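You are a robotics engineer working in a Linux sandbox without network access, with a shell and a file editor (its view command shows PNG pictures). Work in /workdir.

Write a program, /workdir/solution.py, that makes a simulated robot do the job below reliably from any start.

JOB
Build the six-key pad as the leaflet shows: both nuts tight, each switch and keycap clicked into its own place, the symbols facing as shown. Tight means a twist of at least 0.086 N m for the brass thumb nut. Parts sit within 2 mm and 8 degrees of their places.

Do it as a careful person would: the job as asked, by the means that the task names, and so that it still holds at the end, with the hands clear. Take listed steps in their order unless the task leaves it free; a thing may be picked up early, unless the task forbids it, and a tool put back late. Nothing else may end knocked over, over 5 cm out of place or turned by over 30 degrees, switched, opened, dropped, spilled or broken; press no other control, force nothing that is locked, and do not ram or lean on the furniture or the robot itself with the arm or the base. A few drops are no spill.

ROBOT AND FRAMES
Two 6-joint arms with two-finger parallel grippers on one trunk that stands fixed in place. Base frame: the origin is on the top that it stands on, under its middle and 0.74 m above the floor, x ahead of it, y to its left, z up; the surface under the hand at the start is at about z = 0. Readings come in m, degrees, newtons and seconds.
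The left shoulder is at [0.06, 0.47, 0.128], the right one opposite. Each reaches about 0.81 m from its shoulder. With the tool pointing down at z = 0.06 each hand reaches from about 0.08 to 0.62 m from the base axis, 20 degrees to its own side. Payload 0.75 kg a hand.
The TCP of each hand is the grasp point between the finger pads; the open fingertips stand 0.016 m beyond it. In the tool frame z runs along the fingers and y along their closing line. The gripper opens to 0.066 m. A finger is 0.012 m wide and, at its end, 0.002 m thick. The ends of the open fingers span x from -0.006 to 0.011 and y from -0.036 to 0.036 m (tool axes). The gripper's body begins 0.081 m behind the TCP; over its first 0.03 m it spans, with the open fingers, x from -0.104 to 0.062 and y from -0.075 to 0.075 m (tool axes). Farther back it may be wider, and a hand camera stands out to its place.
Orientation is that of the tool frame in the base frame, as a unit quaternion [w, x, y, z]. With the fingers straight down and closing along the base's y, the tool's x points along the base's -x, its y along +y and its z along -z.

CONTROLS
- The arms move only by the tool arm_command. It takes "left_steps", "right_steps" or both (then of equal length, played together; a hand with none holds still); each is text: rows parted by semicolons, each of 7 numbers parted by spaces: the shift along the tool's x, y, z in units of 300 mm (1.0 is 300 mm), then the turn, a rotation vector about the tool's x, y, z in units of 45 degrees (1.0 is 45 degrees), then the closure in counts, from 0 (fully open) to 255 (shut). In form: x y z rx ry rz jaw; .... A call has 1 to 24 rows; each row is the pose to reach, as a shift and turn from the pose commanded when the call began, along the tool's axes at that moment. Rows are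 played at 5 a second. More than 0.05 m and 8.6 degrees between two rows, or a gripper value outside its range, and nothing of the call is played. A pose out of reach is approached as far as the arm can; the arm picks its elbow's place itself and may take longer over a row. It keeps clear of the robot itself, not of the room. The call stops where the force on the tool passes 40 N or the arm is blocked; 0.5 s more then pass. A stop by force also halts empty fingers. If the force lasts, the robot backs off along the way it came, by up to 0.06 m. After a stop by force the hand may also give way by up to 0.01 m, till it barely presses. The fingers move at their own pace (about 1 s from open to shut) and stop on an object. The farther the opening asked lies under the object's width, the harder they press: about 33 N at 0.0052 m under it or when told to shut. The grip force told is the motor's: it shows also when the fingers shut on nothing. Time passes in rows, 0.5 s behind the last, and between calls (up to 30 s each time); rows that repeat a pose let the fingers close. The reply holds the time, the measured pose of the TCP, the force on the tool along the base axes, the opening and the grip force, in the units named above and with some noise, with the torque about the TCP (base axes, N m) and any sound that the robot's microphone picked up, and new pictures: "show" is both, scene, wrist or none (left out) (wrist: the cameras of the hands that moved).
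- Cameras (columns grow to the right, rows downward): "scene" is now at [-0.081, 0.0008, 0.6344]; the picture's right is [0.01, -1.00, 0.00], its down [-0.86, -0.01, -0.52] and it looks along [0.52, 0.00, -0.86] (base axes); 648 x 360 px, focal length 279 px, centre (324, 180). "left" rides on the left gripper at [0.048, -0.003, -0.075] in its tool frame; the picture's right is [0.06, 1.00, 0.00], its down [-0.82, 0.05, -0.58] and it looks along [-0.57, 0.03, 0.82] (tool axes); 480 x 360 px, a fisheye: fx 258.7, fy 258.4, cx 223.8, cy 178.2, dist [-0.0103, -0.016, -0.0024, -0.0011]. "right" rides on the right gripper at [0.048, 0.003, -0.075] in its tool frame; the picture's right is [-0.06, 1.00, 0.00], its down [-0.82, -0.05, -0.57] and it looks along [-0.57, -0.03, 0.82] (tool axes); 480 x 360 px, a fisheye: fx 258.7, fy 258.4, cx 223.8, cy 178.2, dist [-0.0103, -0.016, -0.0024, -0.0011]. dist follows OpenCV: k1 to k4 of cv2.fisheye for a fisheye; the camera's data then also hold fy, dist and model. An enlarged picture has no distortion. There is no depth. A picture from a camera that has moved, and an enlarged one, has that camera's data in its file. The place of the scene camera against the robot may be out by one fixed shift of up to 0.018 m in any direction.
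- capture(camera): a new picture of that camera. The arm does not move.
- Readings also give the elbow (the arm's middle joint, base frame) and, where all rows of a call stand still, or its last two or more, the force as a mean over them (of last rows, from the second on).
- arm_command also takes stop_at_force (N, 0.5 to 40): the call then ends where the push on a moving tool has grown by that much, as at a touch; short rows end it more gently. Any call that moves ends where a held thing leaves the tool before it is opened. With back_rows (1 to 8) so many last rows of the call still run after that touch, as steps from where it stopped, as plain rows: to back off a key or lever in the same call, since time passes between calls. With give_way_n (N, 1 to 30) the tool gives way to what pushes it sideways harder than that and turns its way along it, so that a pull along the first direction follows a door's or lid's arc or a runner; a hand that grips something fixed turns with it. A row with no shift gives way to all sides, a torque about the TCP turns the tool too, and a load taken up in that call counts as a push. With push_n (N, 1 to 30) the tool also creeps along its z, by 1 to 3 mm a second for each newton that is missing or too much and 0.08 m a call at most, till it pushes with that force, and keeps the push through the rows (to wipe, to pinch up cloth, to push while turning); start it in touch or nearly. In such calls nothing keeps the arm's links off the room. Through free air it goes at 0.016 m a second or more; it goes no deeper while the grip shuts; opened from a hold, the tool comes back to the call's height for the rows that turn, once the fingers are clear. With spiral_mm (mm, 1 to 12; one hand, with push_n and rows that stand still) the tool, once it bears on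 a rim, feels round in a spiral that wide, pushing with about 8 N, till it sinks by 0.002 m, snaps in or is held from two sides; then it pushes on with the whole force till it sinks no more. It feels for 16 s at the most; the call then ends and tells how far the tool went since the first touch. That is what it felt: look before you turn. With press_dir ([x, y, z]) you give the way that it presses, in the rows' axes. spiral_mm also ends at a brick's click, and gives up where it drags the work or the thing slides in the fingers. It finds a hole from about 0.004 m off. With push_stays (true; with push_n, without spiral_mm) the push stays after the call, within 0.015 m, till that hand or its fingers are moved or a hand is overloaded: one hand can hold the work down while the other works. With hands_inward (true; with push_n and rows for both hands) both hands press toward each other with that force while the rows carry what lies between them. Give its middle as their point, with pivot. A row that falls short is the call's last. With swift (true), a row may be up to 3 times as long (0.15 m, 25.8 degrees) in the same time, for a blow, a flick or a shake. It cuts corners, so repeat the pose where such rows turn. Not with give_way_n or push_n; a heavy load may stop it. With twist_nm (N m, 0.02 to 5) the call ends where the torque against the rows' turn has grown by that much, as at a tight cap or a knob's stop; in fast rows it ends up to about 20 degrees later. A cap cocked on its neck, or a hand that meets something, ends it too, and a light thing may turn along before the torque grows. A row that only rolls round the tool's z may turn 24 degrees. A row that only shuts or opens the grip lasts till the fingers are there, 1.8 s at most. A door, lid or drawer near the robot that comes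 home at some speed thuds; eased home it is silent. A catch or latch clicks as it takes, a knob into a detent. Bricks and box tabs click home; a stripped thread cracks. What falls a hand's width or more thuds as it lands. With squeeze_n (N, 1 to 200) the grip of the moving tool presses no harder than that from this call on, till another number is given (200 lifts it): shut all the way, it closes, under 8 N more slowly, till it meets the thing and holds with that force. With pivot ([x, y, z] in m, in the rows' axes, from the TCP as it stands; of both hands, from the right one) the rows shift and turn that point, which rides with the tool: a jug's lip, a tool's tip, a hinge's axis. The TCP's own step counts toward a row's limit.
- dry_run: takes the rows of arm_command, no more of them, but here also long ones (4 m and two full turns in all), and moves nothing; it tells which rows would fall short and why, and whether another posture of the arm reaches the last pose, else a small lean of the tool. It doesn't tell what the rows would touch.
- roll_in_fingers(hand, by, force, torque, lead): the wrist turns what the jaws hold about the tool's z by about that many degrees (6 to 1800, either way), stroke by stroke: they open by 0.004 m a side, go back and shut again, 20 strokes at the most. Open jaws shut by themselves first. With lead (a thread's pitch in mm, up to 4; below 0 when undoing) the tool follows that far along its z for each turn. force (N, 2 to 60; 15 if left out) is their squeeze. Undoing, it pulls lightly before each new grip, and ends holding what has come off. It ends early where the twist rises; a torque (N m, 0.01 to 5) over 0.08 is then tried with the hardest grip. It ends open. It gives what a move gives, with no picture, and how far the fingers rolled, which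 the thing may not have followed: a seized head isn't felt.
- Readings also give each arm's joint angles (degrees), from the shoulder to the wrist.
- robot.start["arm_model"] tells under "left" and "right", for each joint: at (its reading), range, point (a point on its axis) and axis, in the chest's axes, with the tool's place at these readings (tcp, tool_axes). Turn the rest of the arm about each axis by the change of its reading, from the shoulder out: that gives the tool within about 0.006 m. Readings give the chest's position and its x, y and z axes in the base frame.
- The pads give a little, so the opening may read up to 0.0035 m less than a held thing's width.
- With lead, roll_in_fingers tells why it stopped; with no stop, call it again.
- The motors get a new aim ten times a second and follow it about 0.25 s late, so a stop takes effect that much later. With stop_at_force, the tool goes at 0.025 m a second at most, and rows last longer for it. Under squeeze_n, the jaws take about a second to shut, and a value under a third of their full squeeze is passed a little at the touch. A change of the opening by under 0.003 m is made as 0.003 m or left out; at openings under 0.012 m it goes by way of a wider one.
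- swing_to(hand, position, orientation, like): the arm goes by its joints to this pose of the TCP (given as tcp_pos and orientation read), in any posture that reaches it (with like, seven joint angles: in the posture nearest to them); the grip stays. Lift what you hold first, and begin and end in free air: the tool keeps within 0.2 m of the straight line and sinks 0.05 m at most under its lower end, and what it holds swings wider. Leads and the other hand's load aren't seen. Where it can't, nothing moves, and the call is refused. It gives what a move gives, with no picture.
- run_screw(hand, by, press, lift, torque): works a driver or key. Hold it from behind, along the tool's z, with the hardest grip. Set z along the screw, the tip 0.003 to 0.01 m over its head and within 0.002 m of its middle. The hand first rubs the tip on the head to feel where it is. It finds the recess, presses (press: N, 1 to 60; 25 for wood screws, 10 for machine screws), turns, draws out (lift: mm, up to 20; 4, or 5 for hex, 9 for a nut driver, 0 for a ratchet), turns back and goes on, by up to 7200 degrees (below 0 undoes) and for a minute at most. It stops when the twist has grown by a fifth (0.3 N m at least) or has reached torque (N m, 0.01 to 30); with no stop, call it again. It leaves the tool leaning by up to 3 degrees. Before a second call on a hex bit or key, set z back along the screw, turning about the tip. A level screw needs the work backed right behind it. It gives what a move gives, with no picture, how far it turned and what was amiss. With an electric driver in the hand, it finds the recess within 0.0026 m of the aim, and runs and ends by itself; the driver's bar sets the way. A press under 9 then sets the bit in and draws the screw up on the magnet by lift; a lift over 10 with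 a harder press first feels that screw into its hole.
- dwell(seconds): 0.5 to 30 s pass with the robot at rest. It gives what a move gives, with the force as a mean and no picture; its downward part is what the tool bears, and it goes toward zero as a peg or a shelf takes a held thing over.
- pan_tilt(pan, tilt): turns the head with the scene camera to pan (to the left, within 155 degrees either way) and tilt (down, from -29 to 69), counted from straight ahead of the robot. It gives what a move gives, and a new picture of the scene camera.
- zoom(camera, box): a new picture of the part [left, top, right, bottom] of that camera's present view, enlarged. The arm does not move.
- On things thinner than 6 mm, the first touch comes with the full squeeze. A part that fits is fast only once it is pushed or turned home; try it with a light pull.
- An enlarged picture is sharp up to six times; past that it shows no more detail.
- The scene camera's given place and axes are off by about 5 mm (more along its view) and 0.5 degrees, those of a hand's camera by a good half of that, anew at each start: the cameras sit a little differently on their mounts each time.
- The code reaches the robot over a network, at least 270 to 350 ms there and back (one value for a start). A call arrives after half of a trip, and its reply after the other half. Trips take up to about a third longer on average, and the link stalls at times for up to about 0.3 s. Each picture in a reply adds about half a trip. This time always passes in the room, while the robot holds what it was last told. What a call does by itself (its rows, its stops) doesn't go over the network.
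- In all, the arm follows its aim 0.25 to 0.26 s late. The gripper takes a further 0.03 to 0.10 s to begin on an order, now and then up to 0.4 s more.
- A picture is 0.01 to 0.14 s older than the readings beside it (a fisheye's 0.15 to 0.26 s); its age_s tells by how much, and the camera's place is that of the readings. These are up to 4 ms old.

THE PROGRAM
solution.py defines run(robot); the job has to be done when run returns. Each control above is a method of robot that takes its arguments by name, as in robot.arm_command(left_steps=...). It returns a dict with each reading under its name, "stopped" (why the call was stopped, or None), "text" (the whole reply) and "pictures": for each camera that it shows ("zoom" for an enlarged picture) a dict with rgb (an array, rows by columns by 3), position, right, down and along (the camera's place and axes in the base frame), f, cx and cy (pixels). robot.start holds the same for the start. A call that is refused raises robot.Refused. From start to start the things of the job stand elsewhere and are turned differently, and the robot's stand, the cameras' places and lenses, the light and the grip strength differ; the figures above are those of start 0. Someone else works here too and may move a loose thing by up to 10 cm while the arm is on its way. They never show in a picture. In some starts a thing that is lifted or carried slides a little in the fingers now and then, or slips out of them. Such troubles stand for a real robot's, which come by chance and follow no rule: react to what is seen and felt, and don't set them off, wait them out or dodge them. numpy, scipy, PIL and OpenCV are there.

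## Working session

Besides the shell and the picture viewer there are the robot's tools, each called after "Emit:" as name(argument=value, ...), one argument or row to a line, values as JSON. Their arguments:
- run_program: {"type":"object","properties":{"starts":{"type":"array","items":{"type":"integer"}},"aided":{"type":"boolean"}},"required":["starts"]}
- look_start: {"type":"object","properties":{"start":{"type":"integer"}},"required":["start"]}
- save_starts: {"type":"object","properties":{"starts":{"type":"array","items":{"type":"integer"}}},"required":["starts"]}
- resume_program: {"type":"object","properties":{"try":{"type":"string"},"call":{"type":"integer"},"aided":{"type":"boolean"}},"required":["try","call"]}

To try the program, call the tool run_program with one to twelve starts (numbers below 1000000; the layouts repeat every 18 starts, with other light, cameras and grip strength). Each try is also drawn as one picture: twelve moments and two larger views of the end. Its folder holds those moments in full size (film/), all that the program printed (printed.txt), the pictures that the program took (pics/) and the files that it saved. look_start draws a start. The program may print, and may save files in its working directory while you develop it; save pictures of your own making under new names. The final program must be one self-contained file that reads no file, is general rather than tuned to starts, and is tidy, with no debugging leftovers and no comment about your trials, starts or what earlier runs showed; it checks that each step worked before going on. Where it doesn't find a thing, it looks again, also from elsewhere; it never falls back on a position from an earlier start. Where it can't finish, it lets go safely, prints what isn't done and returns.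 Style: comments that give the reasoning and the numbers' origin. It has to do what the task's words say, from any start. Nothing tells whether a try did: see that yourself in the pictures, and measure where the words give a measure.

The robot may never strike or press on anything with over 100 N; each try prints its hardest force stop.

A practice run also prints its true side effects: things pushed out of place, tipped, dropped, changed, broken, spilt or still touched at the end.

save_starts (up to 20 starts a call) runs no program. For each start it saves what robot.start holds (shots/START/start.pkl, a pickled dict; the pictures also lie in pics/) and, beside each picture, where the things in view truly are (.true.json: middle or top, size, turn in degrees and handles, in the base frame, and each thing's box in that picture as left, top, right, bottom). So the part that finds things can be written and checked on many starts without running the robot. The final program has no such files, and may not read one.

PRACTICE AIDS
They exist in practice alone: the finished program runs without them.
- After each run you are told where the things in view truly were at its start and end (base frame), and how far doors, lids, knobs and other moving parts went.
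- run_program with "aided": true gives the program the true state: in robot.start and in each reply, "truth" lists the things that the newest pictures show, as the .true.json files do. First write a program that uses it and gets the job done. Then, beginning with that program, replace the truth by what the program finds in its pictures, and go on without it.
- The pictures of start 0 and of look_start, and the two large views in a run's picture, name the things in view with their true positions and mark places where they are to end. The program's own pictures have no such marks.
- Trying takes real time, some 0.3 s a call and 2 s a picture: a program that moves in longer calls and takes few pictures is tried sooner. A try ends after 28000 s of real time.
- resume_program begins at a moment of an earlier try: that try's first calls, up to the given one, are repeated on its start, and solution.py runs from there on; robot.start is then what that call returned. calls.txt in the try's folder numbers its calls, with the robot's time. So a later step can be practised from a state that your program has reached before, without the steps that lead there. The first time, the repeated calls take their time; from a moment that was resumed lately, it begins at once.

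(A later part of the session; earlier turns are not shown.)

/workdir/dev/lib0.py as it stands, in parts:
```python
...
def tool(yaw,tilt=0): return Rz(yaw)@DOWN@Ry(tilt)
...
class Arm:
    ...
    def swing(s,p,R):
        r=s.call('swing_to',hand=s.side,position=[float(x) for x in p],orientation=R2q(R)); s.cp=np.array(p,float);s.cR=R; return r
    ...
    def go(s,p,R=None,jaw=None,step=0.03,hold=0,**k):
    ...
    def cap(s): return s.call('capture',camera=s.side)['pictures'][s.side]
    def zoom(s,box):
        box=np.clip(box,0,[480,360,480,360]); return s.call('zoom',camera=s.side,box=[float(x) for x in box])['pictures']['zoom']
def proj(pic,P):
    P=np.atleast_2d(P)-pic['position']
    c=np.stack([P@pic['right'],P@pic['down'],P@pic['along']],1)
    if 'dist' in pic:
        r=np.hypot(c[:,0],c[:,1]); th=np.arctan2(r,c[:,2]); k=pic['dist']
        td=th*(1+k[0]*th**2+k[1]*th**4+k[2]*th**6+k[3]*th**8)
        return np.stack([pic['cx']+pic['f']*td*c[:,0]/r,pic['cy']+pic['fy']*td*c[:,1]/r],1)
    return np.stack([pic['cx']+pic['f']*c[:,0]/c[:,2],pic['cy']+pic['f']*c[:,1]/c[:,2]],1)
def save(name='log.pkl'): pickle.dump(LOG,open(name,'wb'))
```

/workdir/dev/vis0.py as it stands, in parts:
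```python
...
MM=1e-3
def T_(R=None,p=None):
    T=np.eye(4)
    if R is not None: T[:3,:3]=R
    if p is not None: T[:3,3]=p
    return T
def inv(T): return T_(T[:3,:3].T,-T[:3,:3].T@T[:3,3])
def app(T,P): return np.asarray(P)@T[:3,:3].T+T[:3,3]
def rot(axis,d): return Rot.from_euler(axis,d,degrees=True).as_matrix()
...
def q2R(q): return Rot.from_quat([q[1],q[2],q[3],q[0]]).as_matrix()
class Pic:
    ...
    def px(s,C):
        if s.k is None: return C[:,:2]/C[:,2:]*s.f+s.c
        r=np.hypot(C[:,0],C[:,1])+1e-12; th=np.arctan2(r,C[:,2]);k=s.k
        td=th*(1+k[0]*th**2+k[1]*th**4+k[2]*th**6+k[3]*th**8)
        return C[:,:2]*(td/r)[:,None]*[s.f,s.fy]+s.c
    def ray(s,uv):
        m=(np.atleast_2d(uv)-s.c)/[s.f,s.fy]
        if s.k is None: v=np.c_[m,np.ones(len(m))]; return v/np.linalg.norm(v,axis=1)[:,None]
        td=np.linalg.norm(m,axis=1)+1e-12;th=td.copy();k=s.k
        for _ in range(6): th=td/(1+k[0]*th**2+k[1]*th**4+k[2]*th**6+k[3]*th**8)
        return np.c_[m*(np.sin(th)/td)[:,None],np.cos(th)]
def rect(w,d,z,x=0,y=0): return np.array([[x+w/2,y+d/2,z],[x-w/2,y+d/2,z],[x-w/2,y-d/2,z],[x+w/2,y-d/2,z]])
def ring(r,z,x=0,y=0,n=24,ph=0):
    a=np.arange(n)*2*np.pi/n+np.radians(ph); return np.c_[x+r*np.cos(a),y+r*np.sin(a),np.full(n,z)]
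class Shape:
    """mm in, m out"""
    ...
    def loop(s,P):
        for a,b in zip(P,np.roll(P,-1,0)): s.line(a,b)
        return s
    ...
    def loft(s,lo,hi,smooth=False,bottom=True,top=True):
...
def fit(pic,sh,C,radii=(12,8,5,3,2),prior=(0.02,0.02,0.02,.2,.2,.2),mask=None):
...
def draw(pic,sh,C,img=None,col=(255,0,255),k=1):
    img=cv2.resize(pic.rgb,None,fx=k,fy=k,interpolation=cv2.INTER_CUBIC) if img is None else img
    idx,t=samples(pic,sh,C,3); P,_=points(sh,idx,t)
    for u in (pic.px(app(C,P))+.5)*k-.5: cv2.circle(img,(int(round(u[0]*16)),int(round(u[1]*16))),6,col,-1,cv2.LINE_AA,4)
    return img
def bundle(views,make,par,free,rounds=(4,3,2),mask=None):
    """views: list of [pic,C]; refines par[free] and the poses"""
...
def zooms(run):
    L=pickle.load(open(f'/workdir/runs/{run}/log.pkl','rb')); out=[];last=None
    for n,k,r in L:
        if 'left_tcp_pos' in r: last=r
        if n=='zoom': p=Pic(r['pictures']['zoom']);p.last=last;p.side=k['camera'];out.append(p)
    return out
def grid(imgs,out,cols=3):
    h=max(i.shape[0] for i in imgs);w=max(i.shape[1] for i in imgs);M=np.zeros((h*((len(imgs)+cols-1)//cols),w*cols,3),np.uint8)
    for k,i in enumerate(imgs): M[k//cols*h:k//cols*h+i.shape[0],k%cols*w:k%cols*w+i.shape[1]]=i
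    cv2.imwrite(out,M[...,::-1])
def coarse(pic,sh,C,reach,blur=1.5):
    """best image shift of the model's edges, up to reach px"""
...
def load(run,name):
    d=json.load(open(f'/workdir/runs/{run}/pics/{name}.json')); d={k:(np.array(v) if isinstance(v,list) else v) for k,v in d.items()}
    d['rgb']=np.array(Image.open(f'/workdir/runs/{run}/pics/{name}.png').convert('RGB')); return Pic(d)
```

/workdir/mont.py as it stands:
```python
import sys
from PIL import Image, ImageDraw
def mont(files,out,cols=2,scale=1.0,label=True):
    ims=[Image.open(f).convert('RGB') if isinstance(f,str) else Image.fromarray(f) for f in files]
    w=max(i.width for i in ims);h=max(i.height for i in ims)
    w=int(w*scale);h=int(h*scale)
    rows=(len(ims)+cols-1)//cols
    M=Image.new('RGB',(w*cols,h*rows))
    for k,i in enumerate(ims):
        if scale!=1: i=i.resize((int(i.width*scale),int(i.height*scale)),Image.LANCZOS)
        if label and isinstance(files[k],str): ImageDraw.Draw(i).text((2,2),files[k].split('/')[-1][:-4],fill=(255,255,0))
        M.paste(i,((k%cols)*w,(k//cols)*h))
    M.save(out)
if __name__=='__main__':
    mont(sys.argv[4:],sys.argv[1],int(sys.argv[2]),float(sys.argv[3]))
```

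Emit:
run_program(
  starts=[2],
)

```text
start 2: the program ran to its end; ended at 78 s after 62 calls; force stops 0; side effects: none; picture: runs/006_start2/film.png
truly, at the start (base frame, m): keypad base middle [0.247, 0.011, 0.016], turned 89.0 degrees; keypad circuit board middle [0.37, 0.26, 0.015], turned -87.0 degrees; switch plate middle [0.286, -0.201, 0.003], turned -70.0 degrees; brass thumb nut middle [0.111, -0.059, 0.006], turned 51.0 degrees; brass thumb nut middle [0.437, 0.181, 0.006], turned -150.0 degrees; red key switch middle [0.289, 0.147, 0.008], turned 81.0 degrees; yellow key switch middle [0.386, 0.111, 0.008], turned -95.0 degrees; blue key switch middle [0.153, -0.028, 0.008], turned 13.0 degrees; brown key switch middle [0.413, 0.044, 0.008], turned -81.0 degrees; green key switch middle [0.438, 0.272, 0.008], turned -149.0 degrees; purple key switch middle [0.18, 0.146, 0.008], turned 174.0 degrees; white keycap middle [0.069, -0.099, 0.006], turned -162.0 degrees; teal keycap middle [0.342, 0.0, 0.006], turned -73.0 degrees; grey keycap middle [0.136, -0.313, 0.006], turned -126.0 degrees; orange keycap middle [0.159, 0.107, 0.006], turned 69.0 degrees; black keycap middle [0.412, -0.286, 0.006], turned 6.0 degrees
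truly, at the end (base frame, m): keypad base middle [0.247, 0.011, 0.016], turned 88.0 degrees; keypad circuit board middle [0.37, 0.26, 0.015], turned -87.0 degrees; switch plate middle [0.286, -0.201, 0.003], turned -70.0 degrees; brass thumb nut middle [0.111, -0.059, 0.006], turned 51.0 degrees; brass thumb nut middle [0.437, 0.181, 0.006], turned -150.0 degrees; red key switch middle [0.289, 0.147, 0.008], turned 81.0 degrees; yellow key switch middle [0.386, 0.111, 0.008], turned -95.0 degrees; blue key switch middle [0.153, -0.028, 0.008], turned 13.0 degrees; brown key switch middle [0.413, 0.044, 0.008], turned -81.0 degrees; green key switch middle [0.438, 0.272, 0.008], turned -149.0 degrees; purple key switch middle [0.18, 0.146, 0.008], turned 174.0 degrees; white keycap middle [0.069, -0.099, 0.006], turned -162.0 degrees; teal keycap middle [0.342, 0.0, 0.006], turned -73.0 degrees; grey keycap middle [0.136, -0.313, 0.006], turned -126.0 degrees; orange keycap middle [0.159, 0.107, 0.006], turned 69.0 degrees; black keycap middle [0.412, -0.286, 0.006], turned 6.0 degrees
0.066
0.0331
0.0139
0.0
```

```bash
cd /workdir; P=runs/006_start2/pics; Z=($P/*_zoom.png); echo ${#Z[@]}; python3 mont.py /tmp/a.png 3 1 ${Z[@]:0:9};  python3 mont.py /tmp/b.png 3 0.8 ${Z[@]:9:9}; python3 mont.py /tmp/c.png 3 0.5 $P/*_scene.png
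```

```text
18
```

View /tmp/a.png

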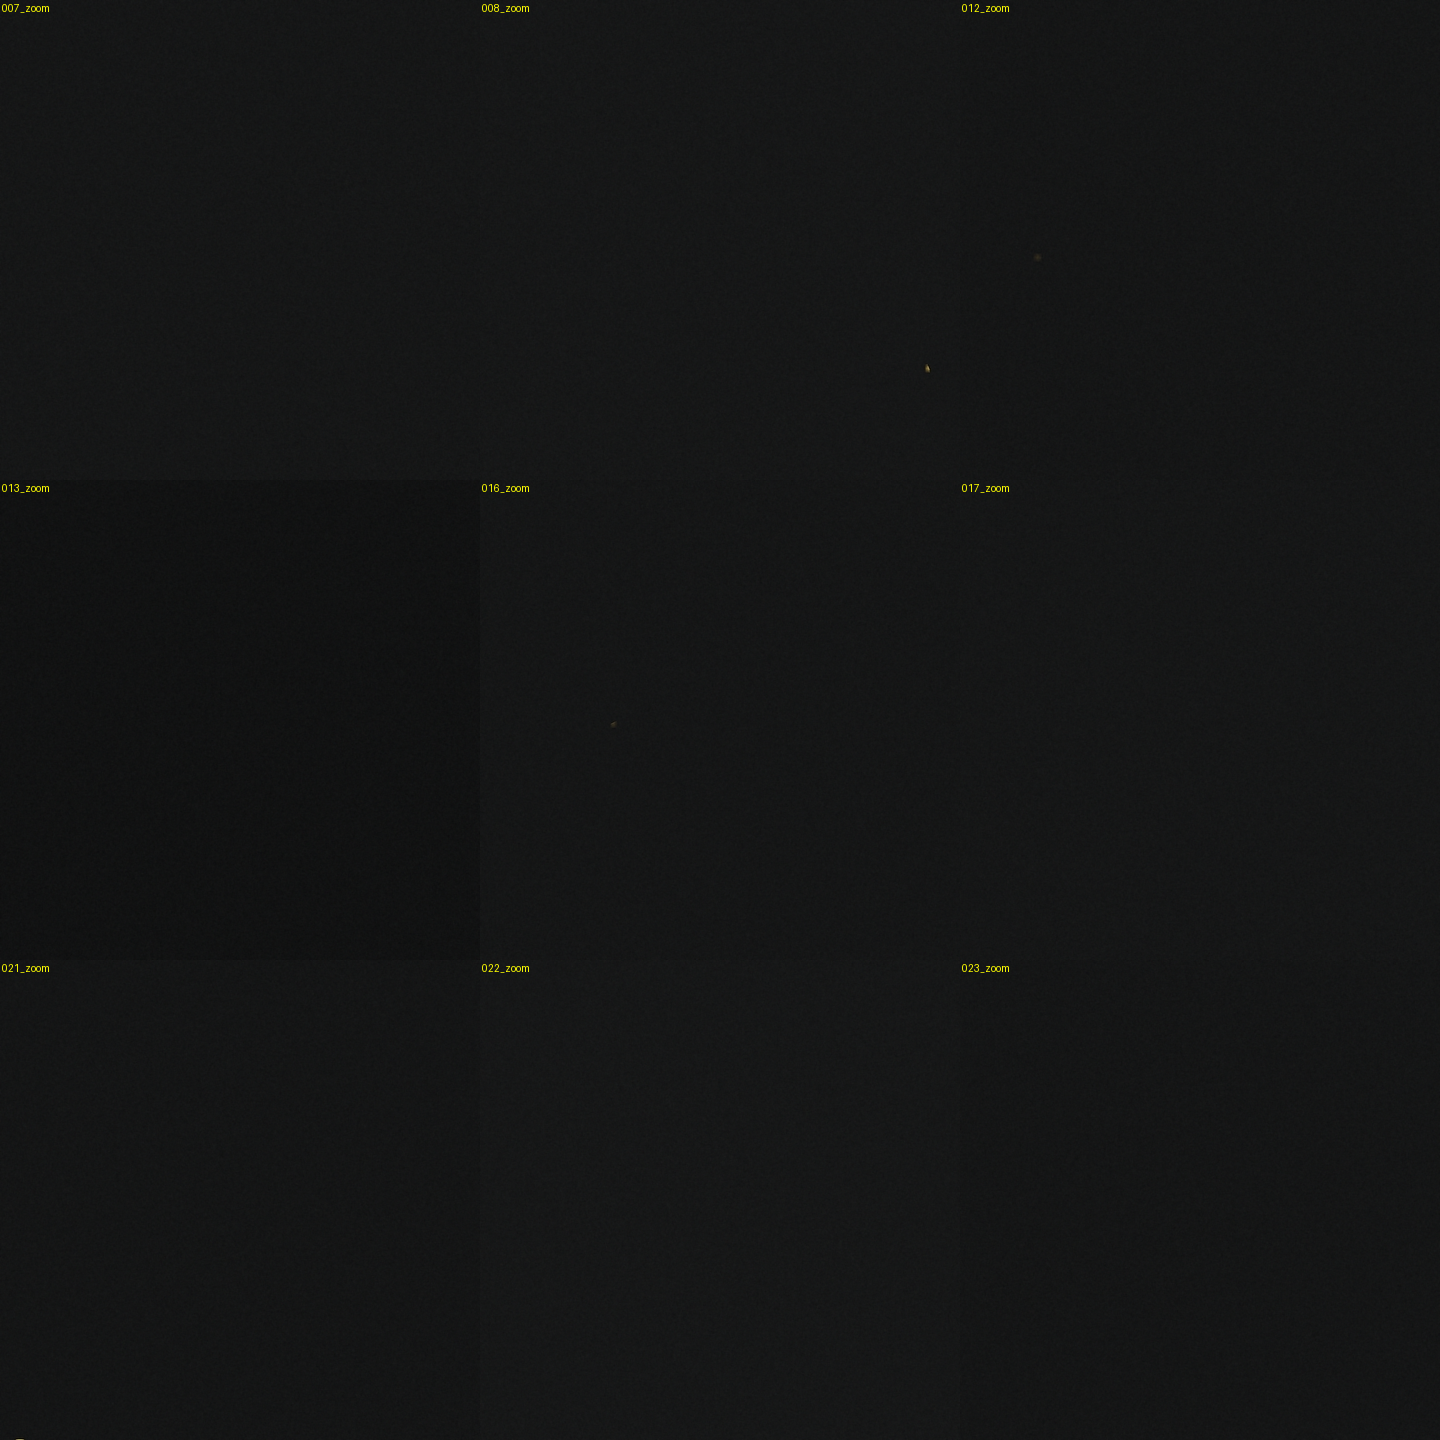

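View /tmp/b.png

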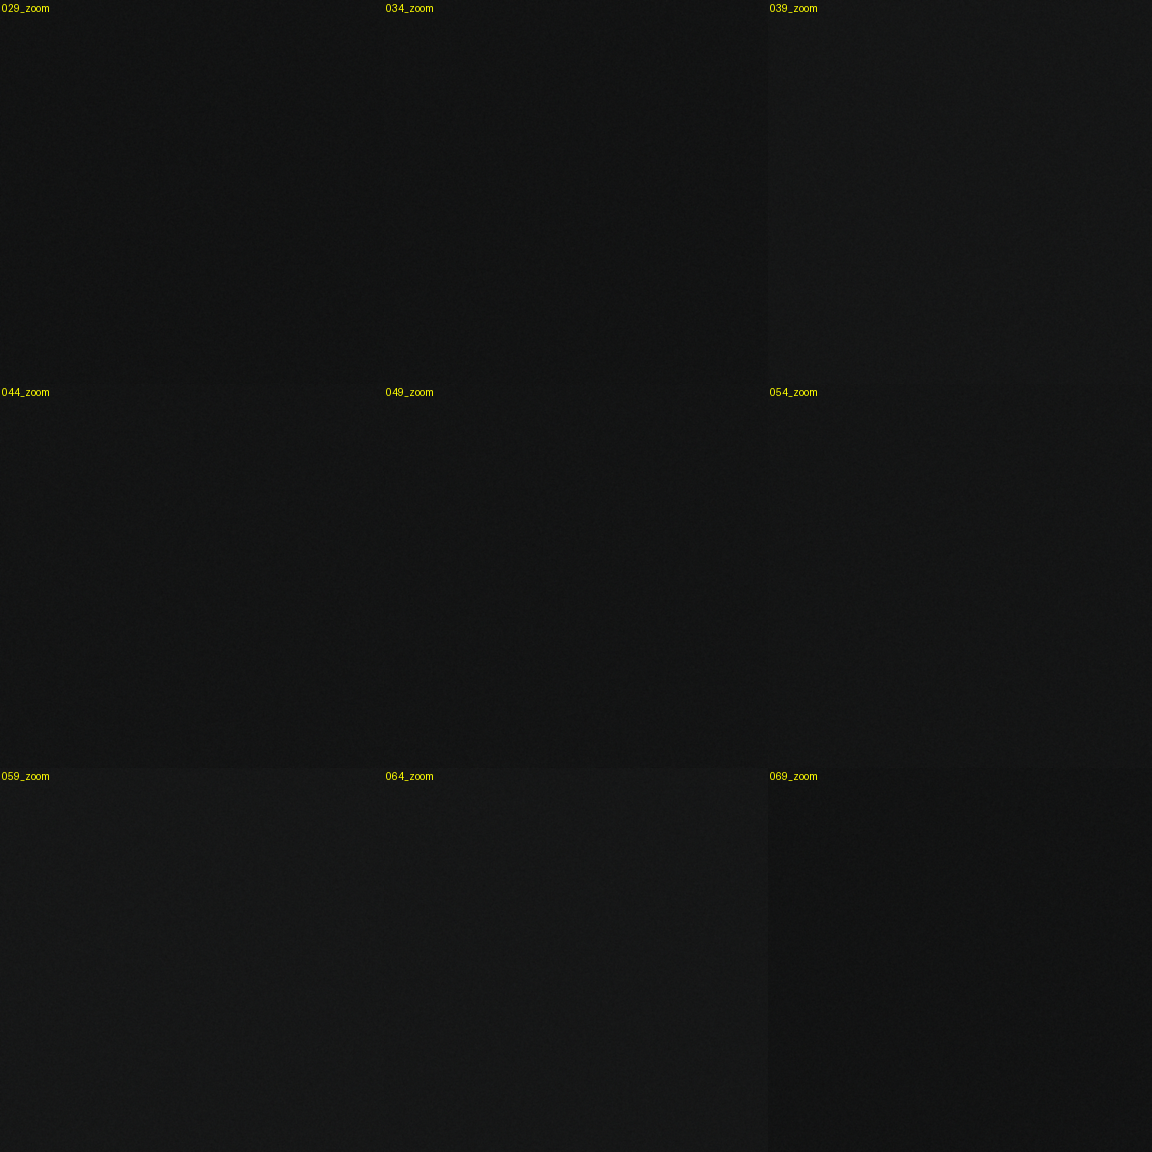

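View /tmp/c.png

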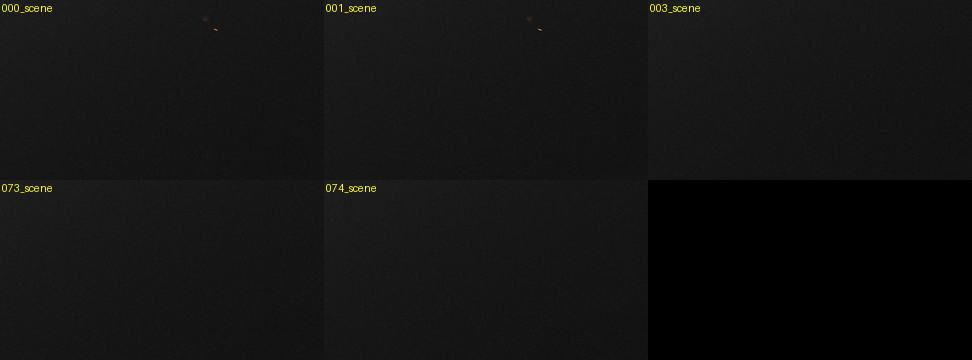

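Emit:
save_starts(
  starts=[20,38,56,74,18,19,21,22,23,24,25,26,27,28,29,30,31,32,33,34],
)

```text
shots/20: start.pkl, pics/000_scene.true.json, pics/000_right.true.json, pics/000_left.true.json
shots/38: start.pkl, pics/000_scene.true.json, pics/000_right.true.json, pics/000_left.true.json
shots/56: start.pkl, pics/000_scene.true.json, pics/000_right.true.json, pics/000_left.true.json
shots/74: start.pkl, pics/000_scene.true.json, pics/000_right.true.json, pics/000_left.true.json
shots/18: start.pkl, pics/000_scene.true.json, pics/000_right.true.json, pics/000_left.true.json
shots/19: start.pkl, pics/000_scene.true.json, pics/000_right.true.json, pics/000_left.true.json
shots/21: start.pkl, pics/000_scene.true.json, pics/000_right.true.json, pics/000_left.true.json
shots/22: start.pkl, pics/000_scene.true.json, pics/000_right.true.json, pics/000_left.true.json
shots/23: start.pkl, pics/000_scene.true.json, pics/000_right.true.json, pics/000_left.true.json
shots/24: start.pkl, pics/000_scene.true.json, pics/000_right.true.json, pics/000_left.true.json
shots/25: start.pkl, pics/000_scene.true.json, pics/000_right.true.json, pics/000_left.true.json
shots/26: start.pkl, pics/000_scene.true.json, pics/000_right.true.json, pics/000_left.true.json
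shots/27: start.pkl, pics/000_scene.true.json, pics/000_right.true.json, pics/000_left.true.json
shots/28: start.pkl, pics/000_scene.true.json, pics/000_right.true.json, pics/000_left.true.json
shots/29: start.pkl, pics/000_scene.true.json, pics/000_right.true.json, pics/000_left.true.json
shots/30: start.pkl, pics/000_scene.true.json, pics/000_right.true.json, pics/000_left.true.json
shots/31: start.pkl, pics/000_scene.true.json, pics/000_right.true.json, pics/000_left.true.json
shots/32: start.pkl, pics/000_scene.true.json, pics/000_right.true.json, pics/000_left.true.json
shots/33: start.pkl, pics/000_scene.true.json, pics/000_right.true.json, pics/000_left.true.json
shots/34: start.pkl, pics/000_scene.true.json, pics/000_right.true.json, pics/000_left.true.json
```

```bash
cd /workdir; python3 - <<'EOF'
import pickle,numpy as np,cv2,os
from mont import mont
for s in sorted(int(x) for x in os.listdir('shots')):
    d=pickle.load(open(f'shots/{s}/start.pkl','rb'))
    print(s,[int(p['rgb'].mean()) for p in d['pictures'].values()],end=' | ')
d=pickle.load(open(f'shots/2/start.pkl','rb'))
ims=[]
for p in d['pictures'].values():
    g=cv2.GaussianBlur(p['rgb'].astype(np.float32),(0,0),2); lo,hi=np.percentile(g,[1,99.5]); ims.append(np.clip((g-lo)/(hi-lo)*255,0,255).astype(np.uint8))
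for s in (20,38,56): ims.append(pickle.load(open(f'shots/{s}/start.pkl','rb'))['pictures']['scene']['rgb'])
mont(ims,'/tmp/a.png',3,0.6)
EOF
```

```text
0 [128, 124, 167] | 1 [135, 127, 117] | 2 [22, 21, 19] | 3 [146, 104, 117] | 4 [155, 132, 147] | 5 [119, 107, 112] | 6 [145, 113, 131] | 7 [145, 104, 128] | 8 [139, 118, 118] | 9 [112, 101, 137] | 10 [132, 105, 125] | 11 [143, 114, 111] | 12 [119, 116, 109] | 13 [127, 115, 130] | 14 [125, 115, 113] | 15 [132, 107, 148] | 16 [128, 117, 98] | 17 [110, 92, 110] | 18 [150, 137, 136] | 19 [145, 109, 101] | 20 [122, 134, 136] | 21 [141, 121, 114] | 22 [133, 137, 130] | 23 [130, 135, 116] | 24 [157, 127, 134] | 25 [123, 99, 100] | 26 [120, 119, 122] | 27 [129, 104, 134] | 28 [122, 101, 121] | 29 [119, 108, 106] | 30 [116, 115, 107] | 31 [138, 114, 118] | 32 [137, 131, 137] | 33 [103, 96, 90] | 34 [113, 107, 112] | 38 [118, 105, 117] | 56 [116, 123, 119] | 74 [117, 91, 100] | 
```

View /tmp/a.png

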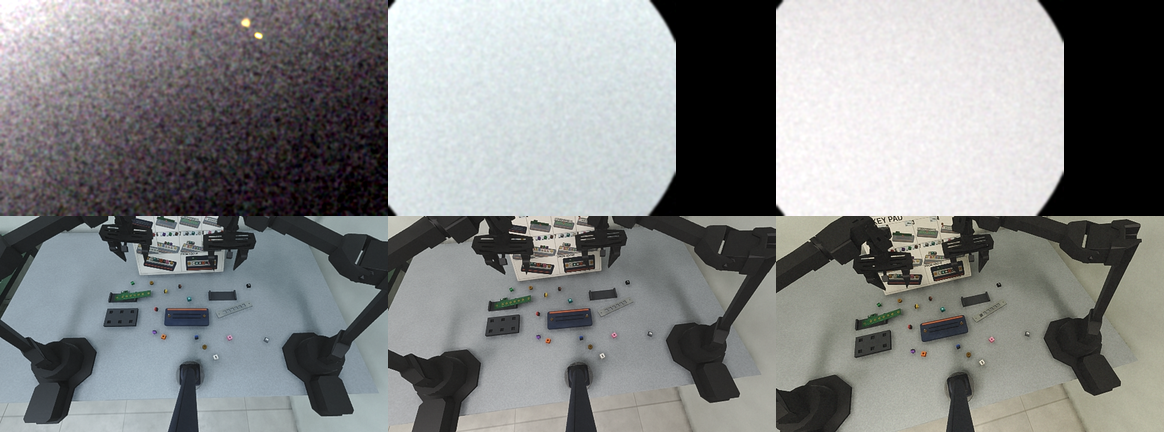

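```bash
cd /workdir
cat > solution.py <<'EOF'
import sys; sys.path.insert(0,'/workdir/dev')
from lib0 import *
def run(robot):
    R=Arm(robot,'right');L=Arm(robot,'left')
    def look(A,P,yaw,h,w=80,tilt=0):
        P=np.array(P); Rt=tool(yaw,tilt)
        A.go(P+[0,0,0.07],Rt)
        A.go(P-Rt[:,2]*h,Rt,hold=2)
        pic=A.cap(); u=proj(pic,P)[0]
        z=A.zoom([u[0]-w/2,u[1]-w/2,u[0]+w/2,u[1]+w/2])
    R.swing([0.25,-0.35,0.2],tool(0))
    for j in (0,128,200,255):
        R.go(R.cp,jaw=j,hold=6); R.zoom([44,0,404,360]);R.zoom([124,50,324,250])
    R.zoom([184,90,264,170])
    R.go(R.cp,jaw=0,hold=4)
    look(R,[0.414,-0.266,0.008],0,0.035)
    look(R,[0.402,-0.055,0.008],20,0.035)
    look(R,[0.405,0.011,0.008],50,0.035)
    look(R,[0.186,-0.079,0.008],0,0.035,tilt=-25)
    look(R,[0.205,-0.152,0.008],0,0.035,tilt=-25)
    look(R,[0.205,-0.152,0.008],0,0.035)
    R.go([0.3,-0.2,0.2],tool(0))
    R.swing([0.3,-0.45,0.25],tool(0))
    L.swing([0.3,0.2,0.15],tool(0))
    look(L,[0.424,0.239,0.008],0,0.035)
    look(L,[0.419,0.049,0.008],-60,0.035,tilt=-20)
    look(L,[0.33,0.115,0.02],-90,0.04,w=140,tilt=-25)
    look(L,[0.255,0.117,0.015],-90,0.09,w=260,tilt=-25)
    look(L,[0.255,0.117,0.015],0,0.09,w=260,tilt=0)
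    look(L,[0.255,0.117,0.015],90,0.09,w=260,tilt=0)
    save()
EOF
```

```text
(no output)
```

Emit:
run_program(
  starts=[0],
)

```text
start 0: the program ran to its end; ended at 82 s after 66 calls; force stops 0; side effects: none; picture: runs/008_start0/film.png
truly, at the start (base frame, m): keypad base middle [0.255, 0.117, 0.016], turned -2.0 degrees; keypad circuit board middle [0.367, 0.305, 0.016], turned -90.0 degrees; switch plate middle [0.341, -0.168, 0.017], turned -98.0 degrees; brass thumb nut middle [0.205, -0.152, 0.006], turned -167.0 degrees; brass thumb nut middle [0.115, 0.179, 0.006], turned -179.0 degrees; red key switch middle [0.386, 0.179, 0.008], turned -36.0 degrees; yellow key switch middle [0.187, 0.365, 0.008], turned -5.0 degrees; blue key switch middle [0.472, 0.347, 0.008], turned -100.0 degrees; brown key switch middle [0.275, -0.035, 0.008], turned 92.0 degrees; green key switch middle [0.24, 0.401, 0.008], turned -135.0 degrees; purple key switch middle [-0.005, 0.238, 0.008], turned 104.0 degrees; white keycap middle [0.186, -0.079, 0.006], turned 136.0 degrees; teal keycap middle [0.405, 0.011, 0.006], turned -164.0 degrees; grey keycap middle [0.414, -0.266, 0.006], turned 2.0 degrees; orange keycap middle [0.419, 0.049, 0.006], turned -13.0 degrees; black keycap middle [0.402, -0.055, 0.006], turned -96.0 degrees
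truly, at the end (base frame, m): keypad base middle [0.255, 0.117, 0.016], turned -2.0 degrees; keypad circuit board middle [0.367, 0.305, 0.016], turned -90.0 degrees; switch plate middle [0.341, -0.168, 0.017], turned -98.0 degrees; brass thumb nut middle [0.205, -0.152, 0.006], turned -167.0 degrees; brass thumb nut middle [0.115, 0.179, 0.006], turned -179.0 degrees; red key switch middle [0.386, 0.179, 0.008], turned -36.0 degrees; yellow key switch middle [0.187, 0.365, 0.008], turned -5.0 degrees; brown key switch middle [0.275, -0.035, 0.008], turned 92.0 degrees; green key switch middle [0.24, 0.401, 0.008], turned -135.0 degrees; purple key switch middle [-0.005, 0.238, 0.008], turned 104.0 degrees; white keycap middle [0.186, -0.079, 0.006], turned 136.0 degrees; teal keycap middle [0.405, 0.011, 0.006], turned -164.0 degrees; grey keycap middle [0.414, -0.266, 0.006], turned 2.0 degrees; orange keycap middle [0.419, 0.049, 0.006], turned -13.0 degrees; black keycap middle [0.4, -0.057, 0.006], turned -87.0 degrees; pink keycap middle [0.424, 0.239, 0.006], turned 131.0 degrees
```

```bash
cd /workdir; P=runs/007_start0/pics; Z=($P/*_zoom.png); echo ${#Z[@]}; python3 mont.py /tmp/a.png 3 1 ${Z[0]} ${Z[2]} ${Z[3]} ${Z[4]} ${Z[5]} ${Z[8]};  python3 mont.py /tmp/b.png 4 0.7 ${Z[@]:9:12}
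```

```text
1Traceback (most recent call last):
  File "/workdir/mont.py", line 15, in <module>
    mont(sys.argv[4:],sys.argv[1],int(sys.argv[2]),float(sys.argv[3]))
    ~~~~^^^^^^^^^^^^^^^^^^^^^^^^^^^^^^^^^^^^^^^^^^^^^^^^^^^^^^^^^^^^^^
  File "/workdir/mont.py", line 4, in mont
    ims=[Image.open(f).convert('RGB') if isinstance(f,str) else Image.fromarray(f) for f in files]
         ~~~~~~~~~~^^^
    fp = builtins.open(filename, "rb")
FileNotFoundError: [Errno 2] No such file or directory: 'runs/007_start0/pics/*_zoom.png'
Traceback (most recent call last):
  File "/workdir/mont.py", line 15, in <module>
    mont(sys.argv[4:],sys.argv[1],int(sys.argv[2]),float(sys.argv[3]))
    ~~~~^^^^^^^^^^^^^^^^^^^^^^^^^^^^^^^^^^^^^^^^^^^^^^^^^^^^^^^^^^^^^^
  File "/workdir/mont.py", line 5, in mont
    w=max(i.width for i in ims);h=max(i.height for i in ims)
ValueError: max() iterable argument is empty
```

View /tmp/a.png

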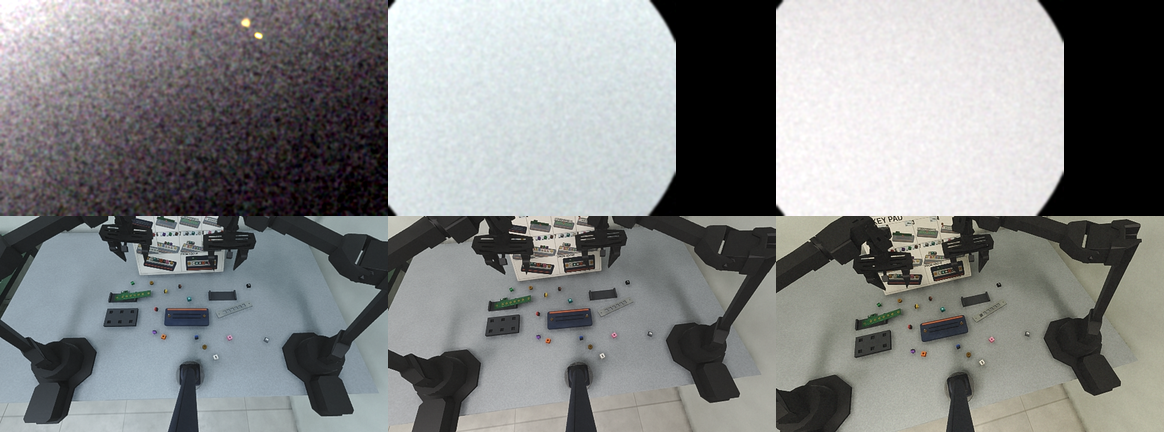

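View /tmp/b.png

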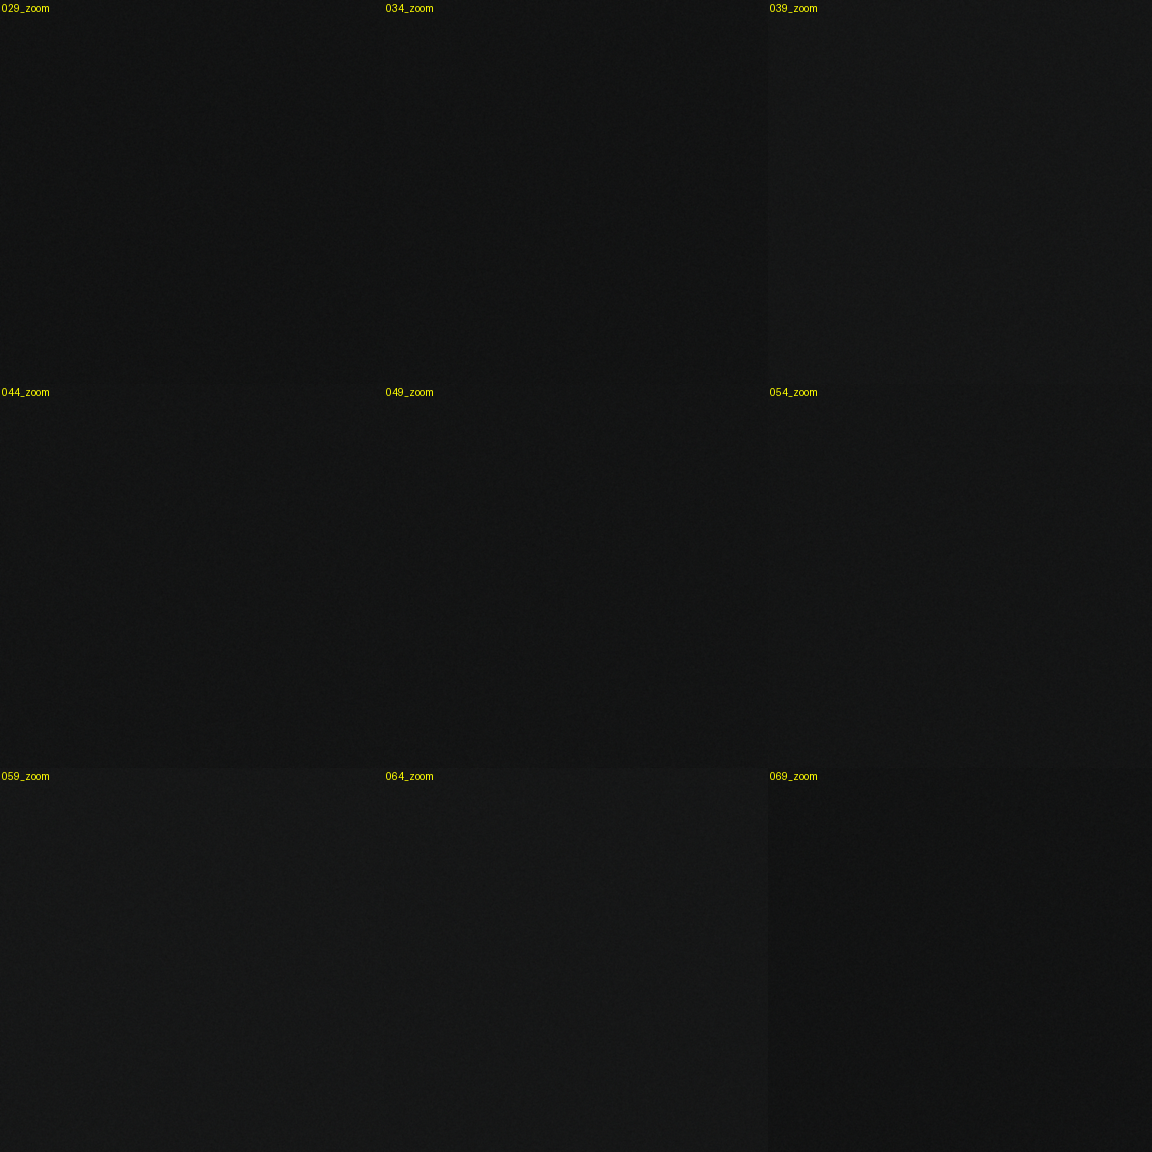

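```bash
cd /workdir; P=runs/008_start0/pics; Z=($P/*_zoom.png); echo ${#Z[@]}; python3 mont.py /tmp/a.png 3 1 ${Z[0]} ${Z[2]} ${Z[3]} ${Z[4]} ${Z[5]} ${Z[8]};  python3 mont.py /tmp/b.png 4 0.7 ${Z[@]:9:12}
```

```text
21
```

View /tmp/a.png

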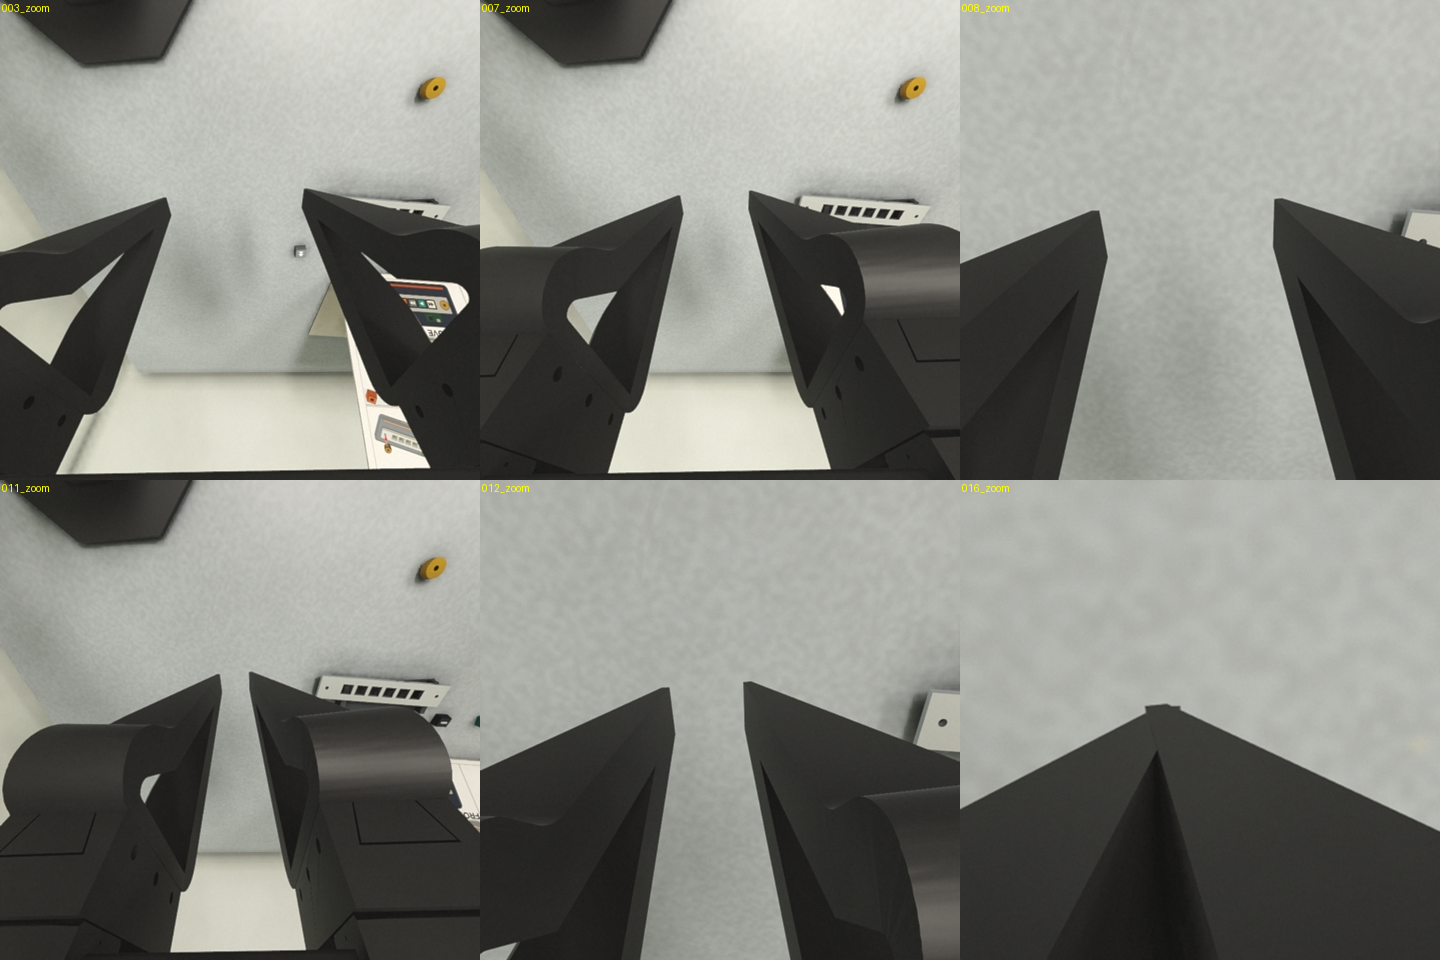

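View /tmp/b.png

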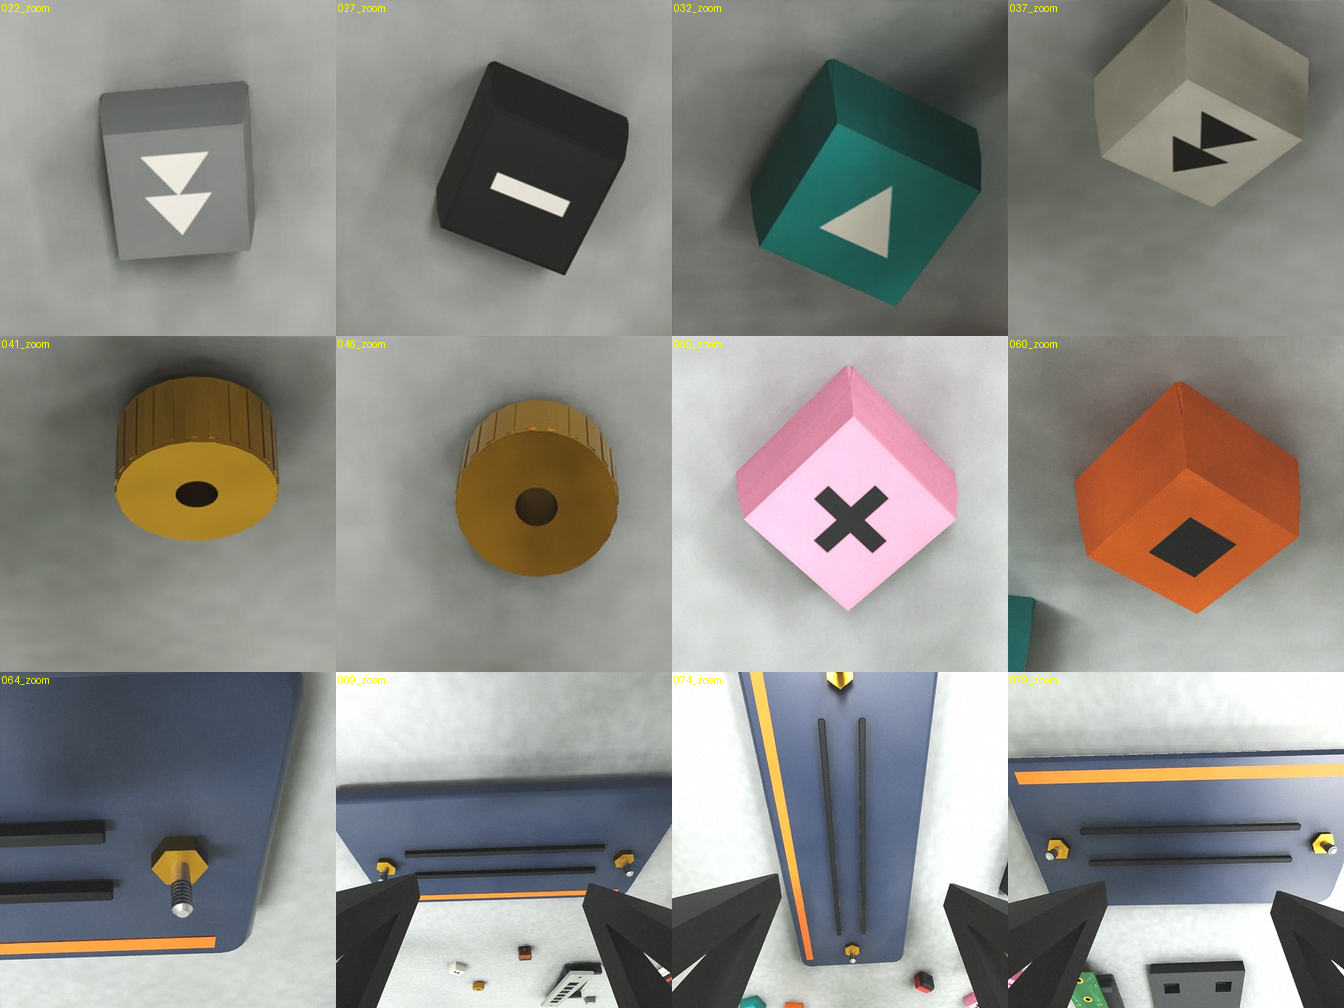

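```bash
cd /workdir/dev; cat > a3.py <<'EOF'
from vis0 import *
Z=zooms('008_start0')
# fingers: hand-picked corners, triangulated over openings
def tri(items):
    A=[];b=[]
    for p,uv,y in items:
        l=p.last; tool=T_(q2R(l['right_orientation']),l['right_tcp_pos']); C=inv(tool)@p.T
        d=C[:3,:3]@p.ray(uv)[0]; o=C[:3,3]-[0,y,0]; M=np.eye(3)-np.outer(d,d); A.append(M);b.append(M@o)
    x=np.linalg.lstsq(np.vstack(A),np.concatenate(b),rcond=None); return x[0]*1000,np.sqrt(x[1])*1000
ims=[]
for i in (1,3,5):
    p=Z[i]; print(p.last['right_finger_gap'],p.f,p.c)
    ims.append(cv2.resize(p.rgb[170:300],None,fx=3,fy=3,interpolation=cv2.INTER_CUBIC))
grid([np.clip(i.astype(int)*2,0,255).astype(np.uint8) for i in ims],'/tmp/a.png',1)
def cap(b=18,t=15,h=11,lz=0.6,sym=None,**k):
    s=Shape().loft(rect(b,b,lz),rect(t,t,h),bottom=False).loft(rect(b,b,0),rect(b,b,lz),top=False)
    return s
items=[(9,[0.414,-0.266],2),(10,[0.402,-0.055],-96),(11,[0.405,0.011],-164),(12,[0.186,-0.079],136),(15,[0.424,0.239],131),(16,[0.419,0.049],-13)]
par=dict(b=18,t=15,h=11,lz=0.6);views=[]
for i,c,y in items:
    p=Z[i];W=T_(rot('z',y),[*c,0]);C=coarse(p,cap(),inv(p.T)@W,130);C,o=fit(p,cap(),C,radii=(16,12,8,5,3));views.append([p,C])
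par=bundle(views,cap,par,['t','h','lz'],rounds=(6,4,3,2))
ims=[draw(p,cap(**par),C,col=(0,255,255)) for p,C in views]
def top(p,C,h,half=9,k=20,cx=0,cy=0,hy=None):
    hy=hy or half
    xs=np.arange(-half,half,1/k)+cx+.5/k;ys=-(np.arange(-hy,hy,1/k)+.5/k)+cy;X,Y=np.meshgrid(xs,ys)
    u=p.px(app(C,np.c_[X.ravel(),Y.ravel(),np.full(X.size,h)]*MM)).reshape(*X.shape,2).astype(np.float32)
    return cv2.remap(p.rgb,u[...,0],u[...,1],cv2.INTER_LINEAR)
for (p,C) in views:
    print((p.T@C)[:3,3]*1000)
    t=top(p,C,par['h'],6); g=t.astype(float).sum(2); bg=np.median(g[:10]); d=np.abs(g-bg); m=(d>np.percentile(d,97)/2).astype(np.uint8)
    for c in cv2.findContours(m,cv2.RETR_EXTERNAL,cv2.CHAIN_APPROX_NONE)[0]:
        if len(c)>40: print('   ',[(round(float(x+.5)/20-6,1),round(6-float(y+.5)/20,1)) for x,y in cv2.approxPolyDP(c,5,True)[:,0]])
def nut(r=9,h=12,hr=2.1):
    return Shape().loft(ring(r,0,n=48),ring(r,h,n=48),smooth=True).loop(ring(hr,h))
par=dict(r=9,h=12,hr=2.1);views=[]
for i in (13,14):
    p=Z[i];W=T_(None,[0.205,-0.152,0]);C=coarse(p,nut(),inv(p.T)@W,130);C,o=fit(p,nut(),C,radii=(16,12,8,5,3));views.append([p,C])
par=bundle(views,nut,par,['h','hr'],rounds=(6,4,3,2))
for (p,C) in views: print((p.T@C)[:3,3]*1000,(p.T@C)[:3,2])
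ims+=[draw(p,nut(**par),C,col=(0,255,255)) for p,C in views]
grid([cv2.resize(i,None,fx=.7,fy=.7,interpolation=cv2.INTER_AREA) for i in ims],'/tmp/b.png',4)
EOF
python3 a3.py
```

```text
0.0661 532.1 [238.7 313.1]
0.0329 532.1 [238.7 313.1]
0.014 532.1 [238.7 313.1]
{'t': 15.52, 'h': 10.97, 'lz': -0.71} [0.92, 0.74, 0.89, 0.88, 0.34, 0.88]
[ 415.047 -264.801    0.952]
    [(-4.9, 3.6), (-4.9, -3.8), (-0.2, -0.2), (0.1, -3.8), (5.0, -0.1), (0.1, 3.7), (-0.1, 0.1)]
[402.315 -51.596  -0.053]
    [(-4.4, 1.0), (-4.3, -1.0), (4.4, -0.9), (4.3, 1.1)]
[406.067  16.106   0.083]
    [(-3.0, 3.6), (-3.0, -3.8), (4.2, -0.1)]
[179.229 -75.495  -0.907]
    [(-5.1, -0.1), (-0.3, -3.8), (0.0, -0.2), (4.8, -3.8), (4.8, 3.5), (0.0, 0.0), (-0.3, 3.5)]
[422.465 237.378   7.031]
    [(-1.2, 4.2), (-1.0, 1.0), (-4.1, 1.0), (-4.0, -0.9), (-1.0, -1.1), (-0.6, -4.5), (1.3, -4.6), (1.1, -1.3), (4.4, -1.2), (4.3, 0.8), (1.0, 0.9), (0.7, 4.1)]
[417.376  53.651   6.974]
    [(-3.0, 3.1), (-3.0, -3.3), (3.3, -3.4), (3.4, 3.0)]
{'h': 11.26, 'hr': 2.39} [0.75, 0.63]
[ 199.414 -148.103   -0.825] [ 0.012 -0.017  1.   ]
[ 205.389 -148.398   -2.584] [-0.078 -0.008  0.997]
```

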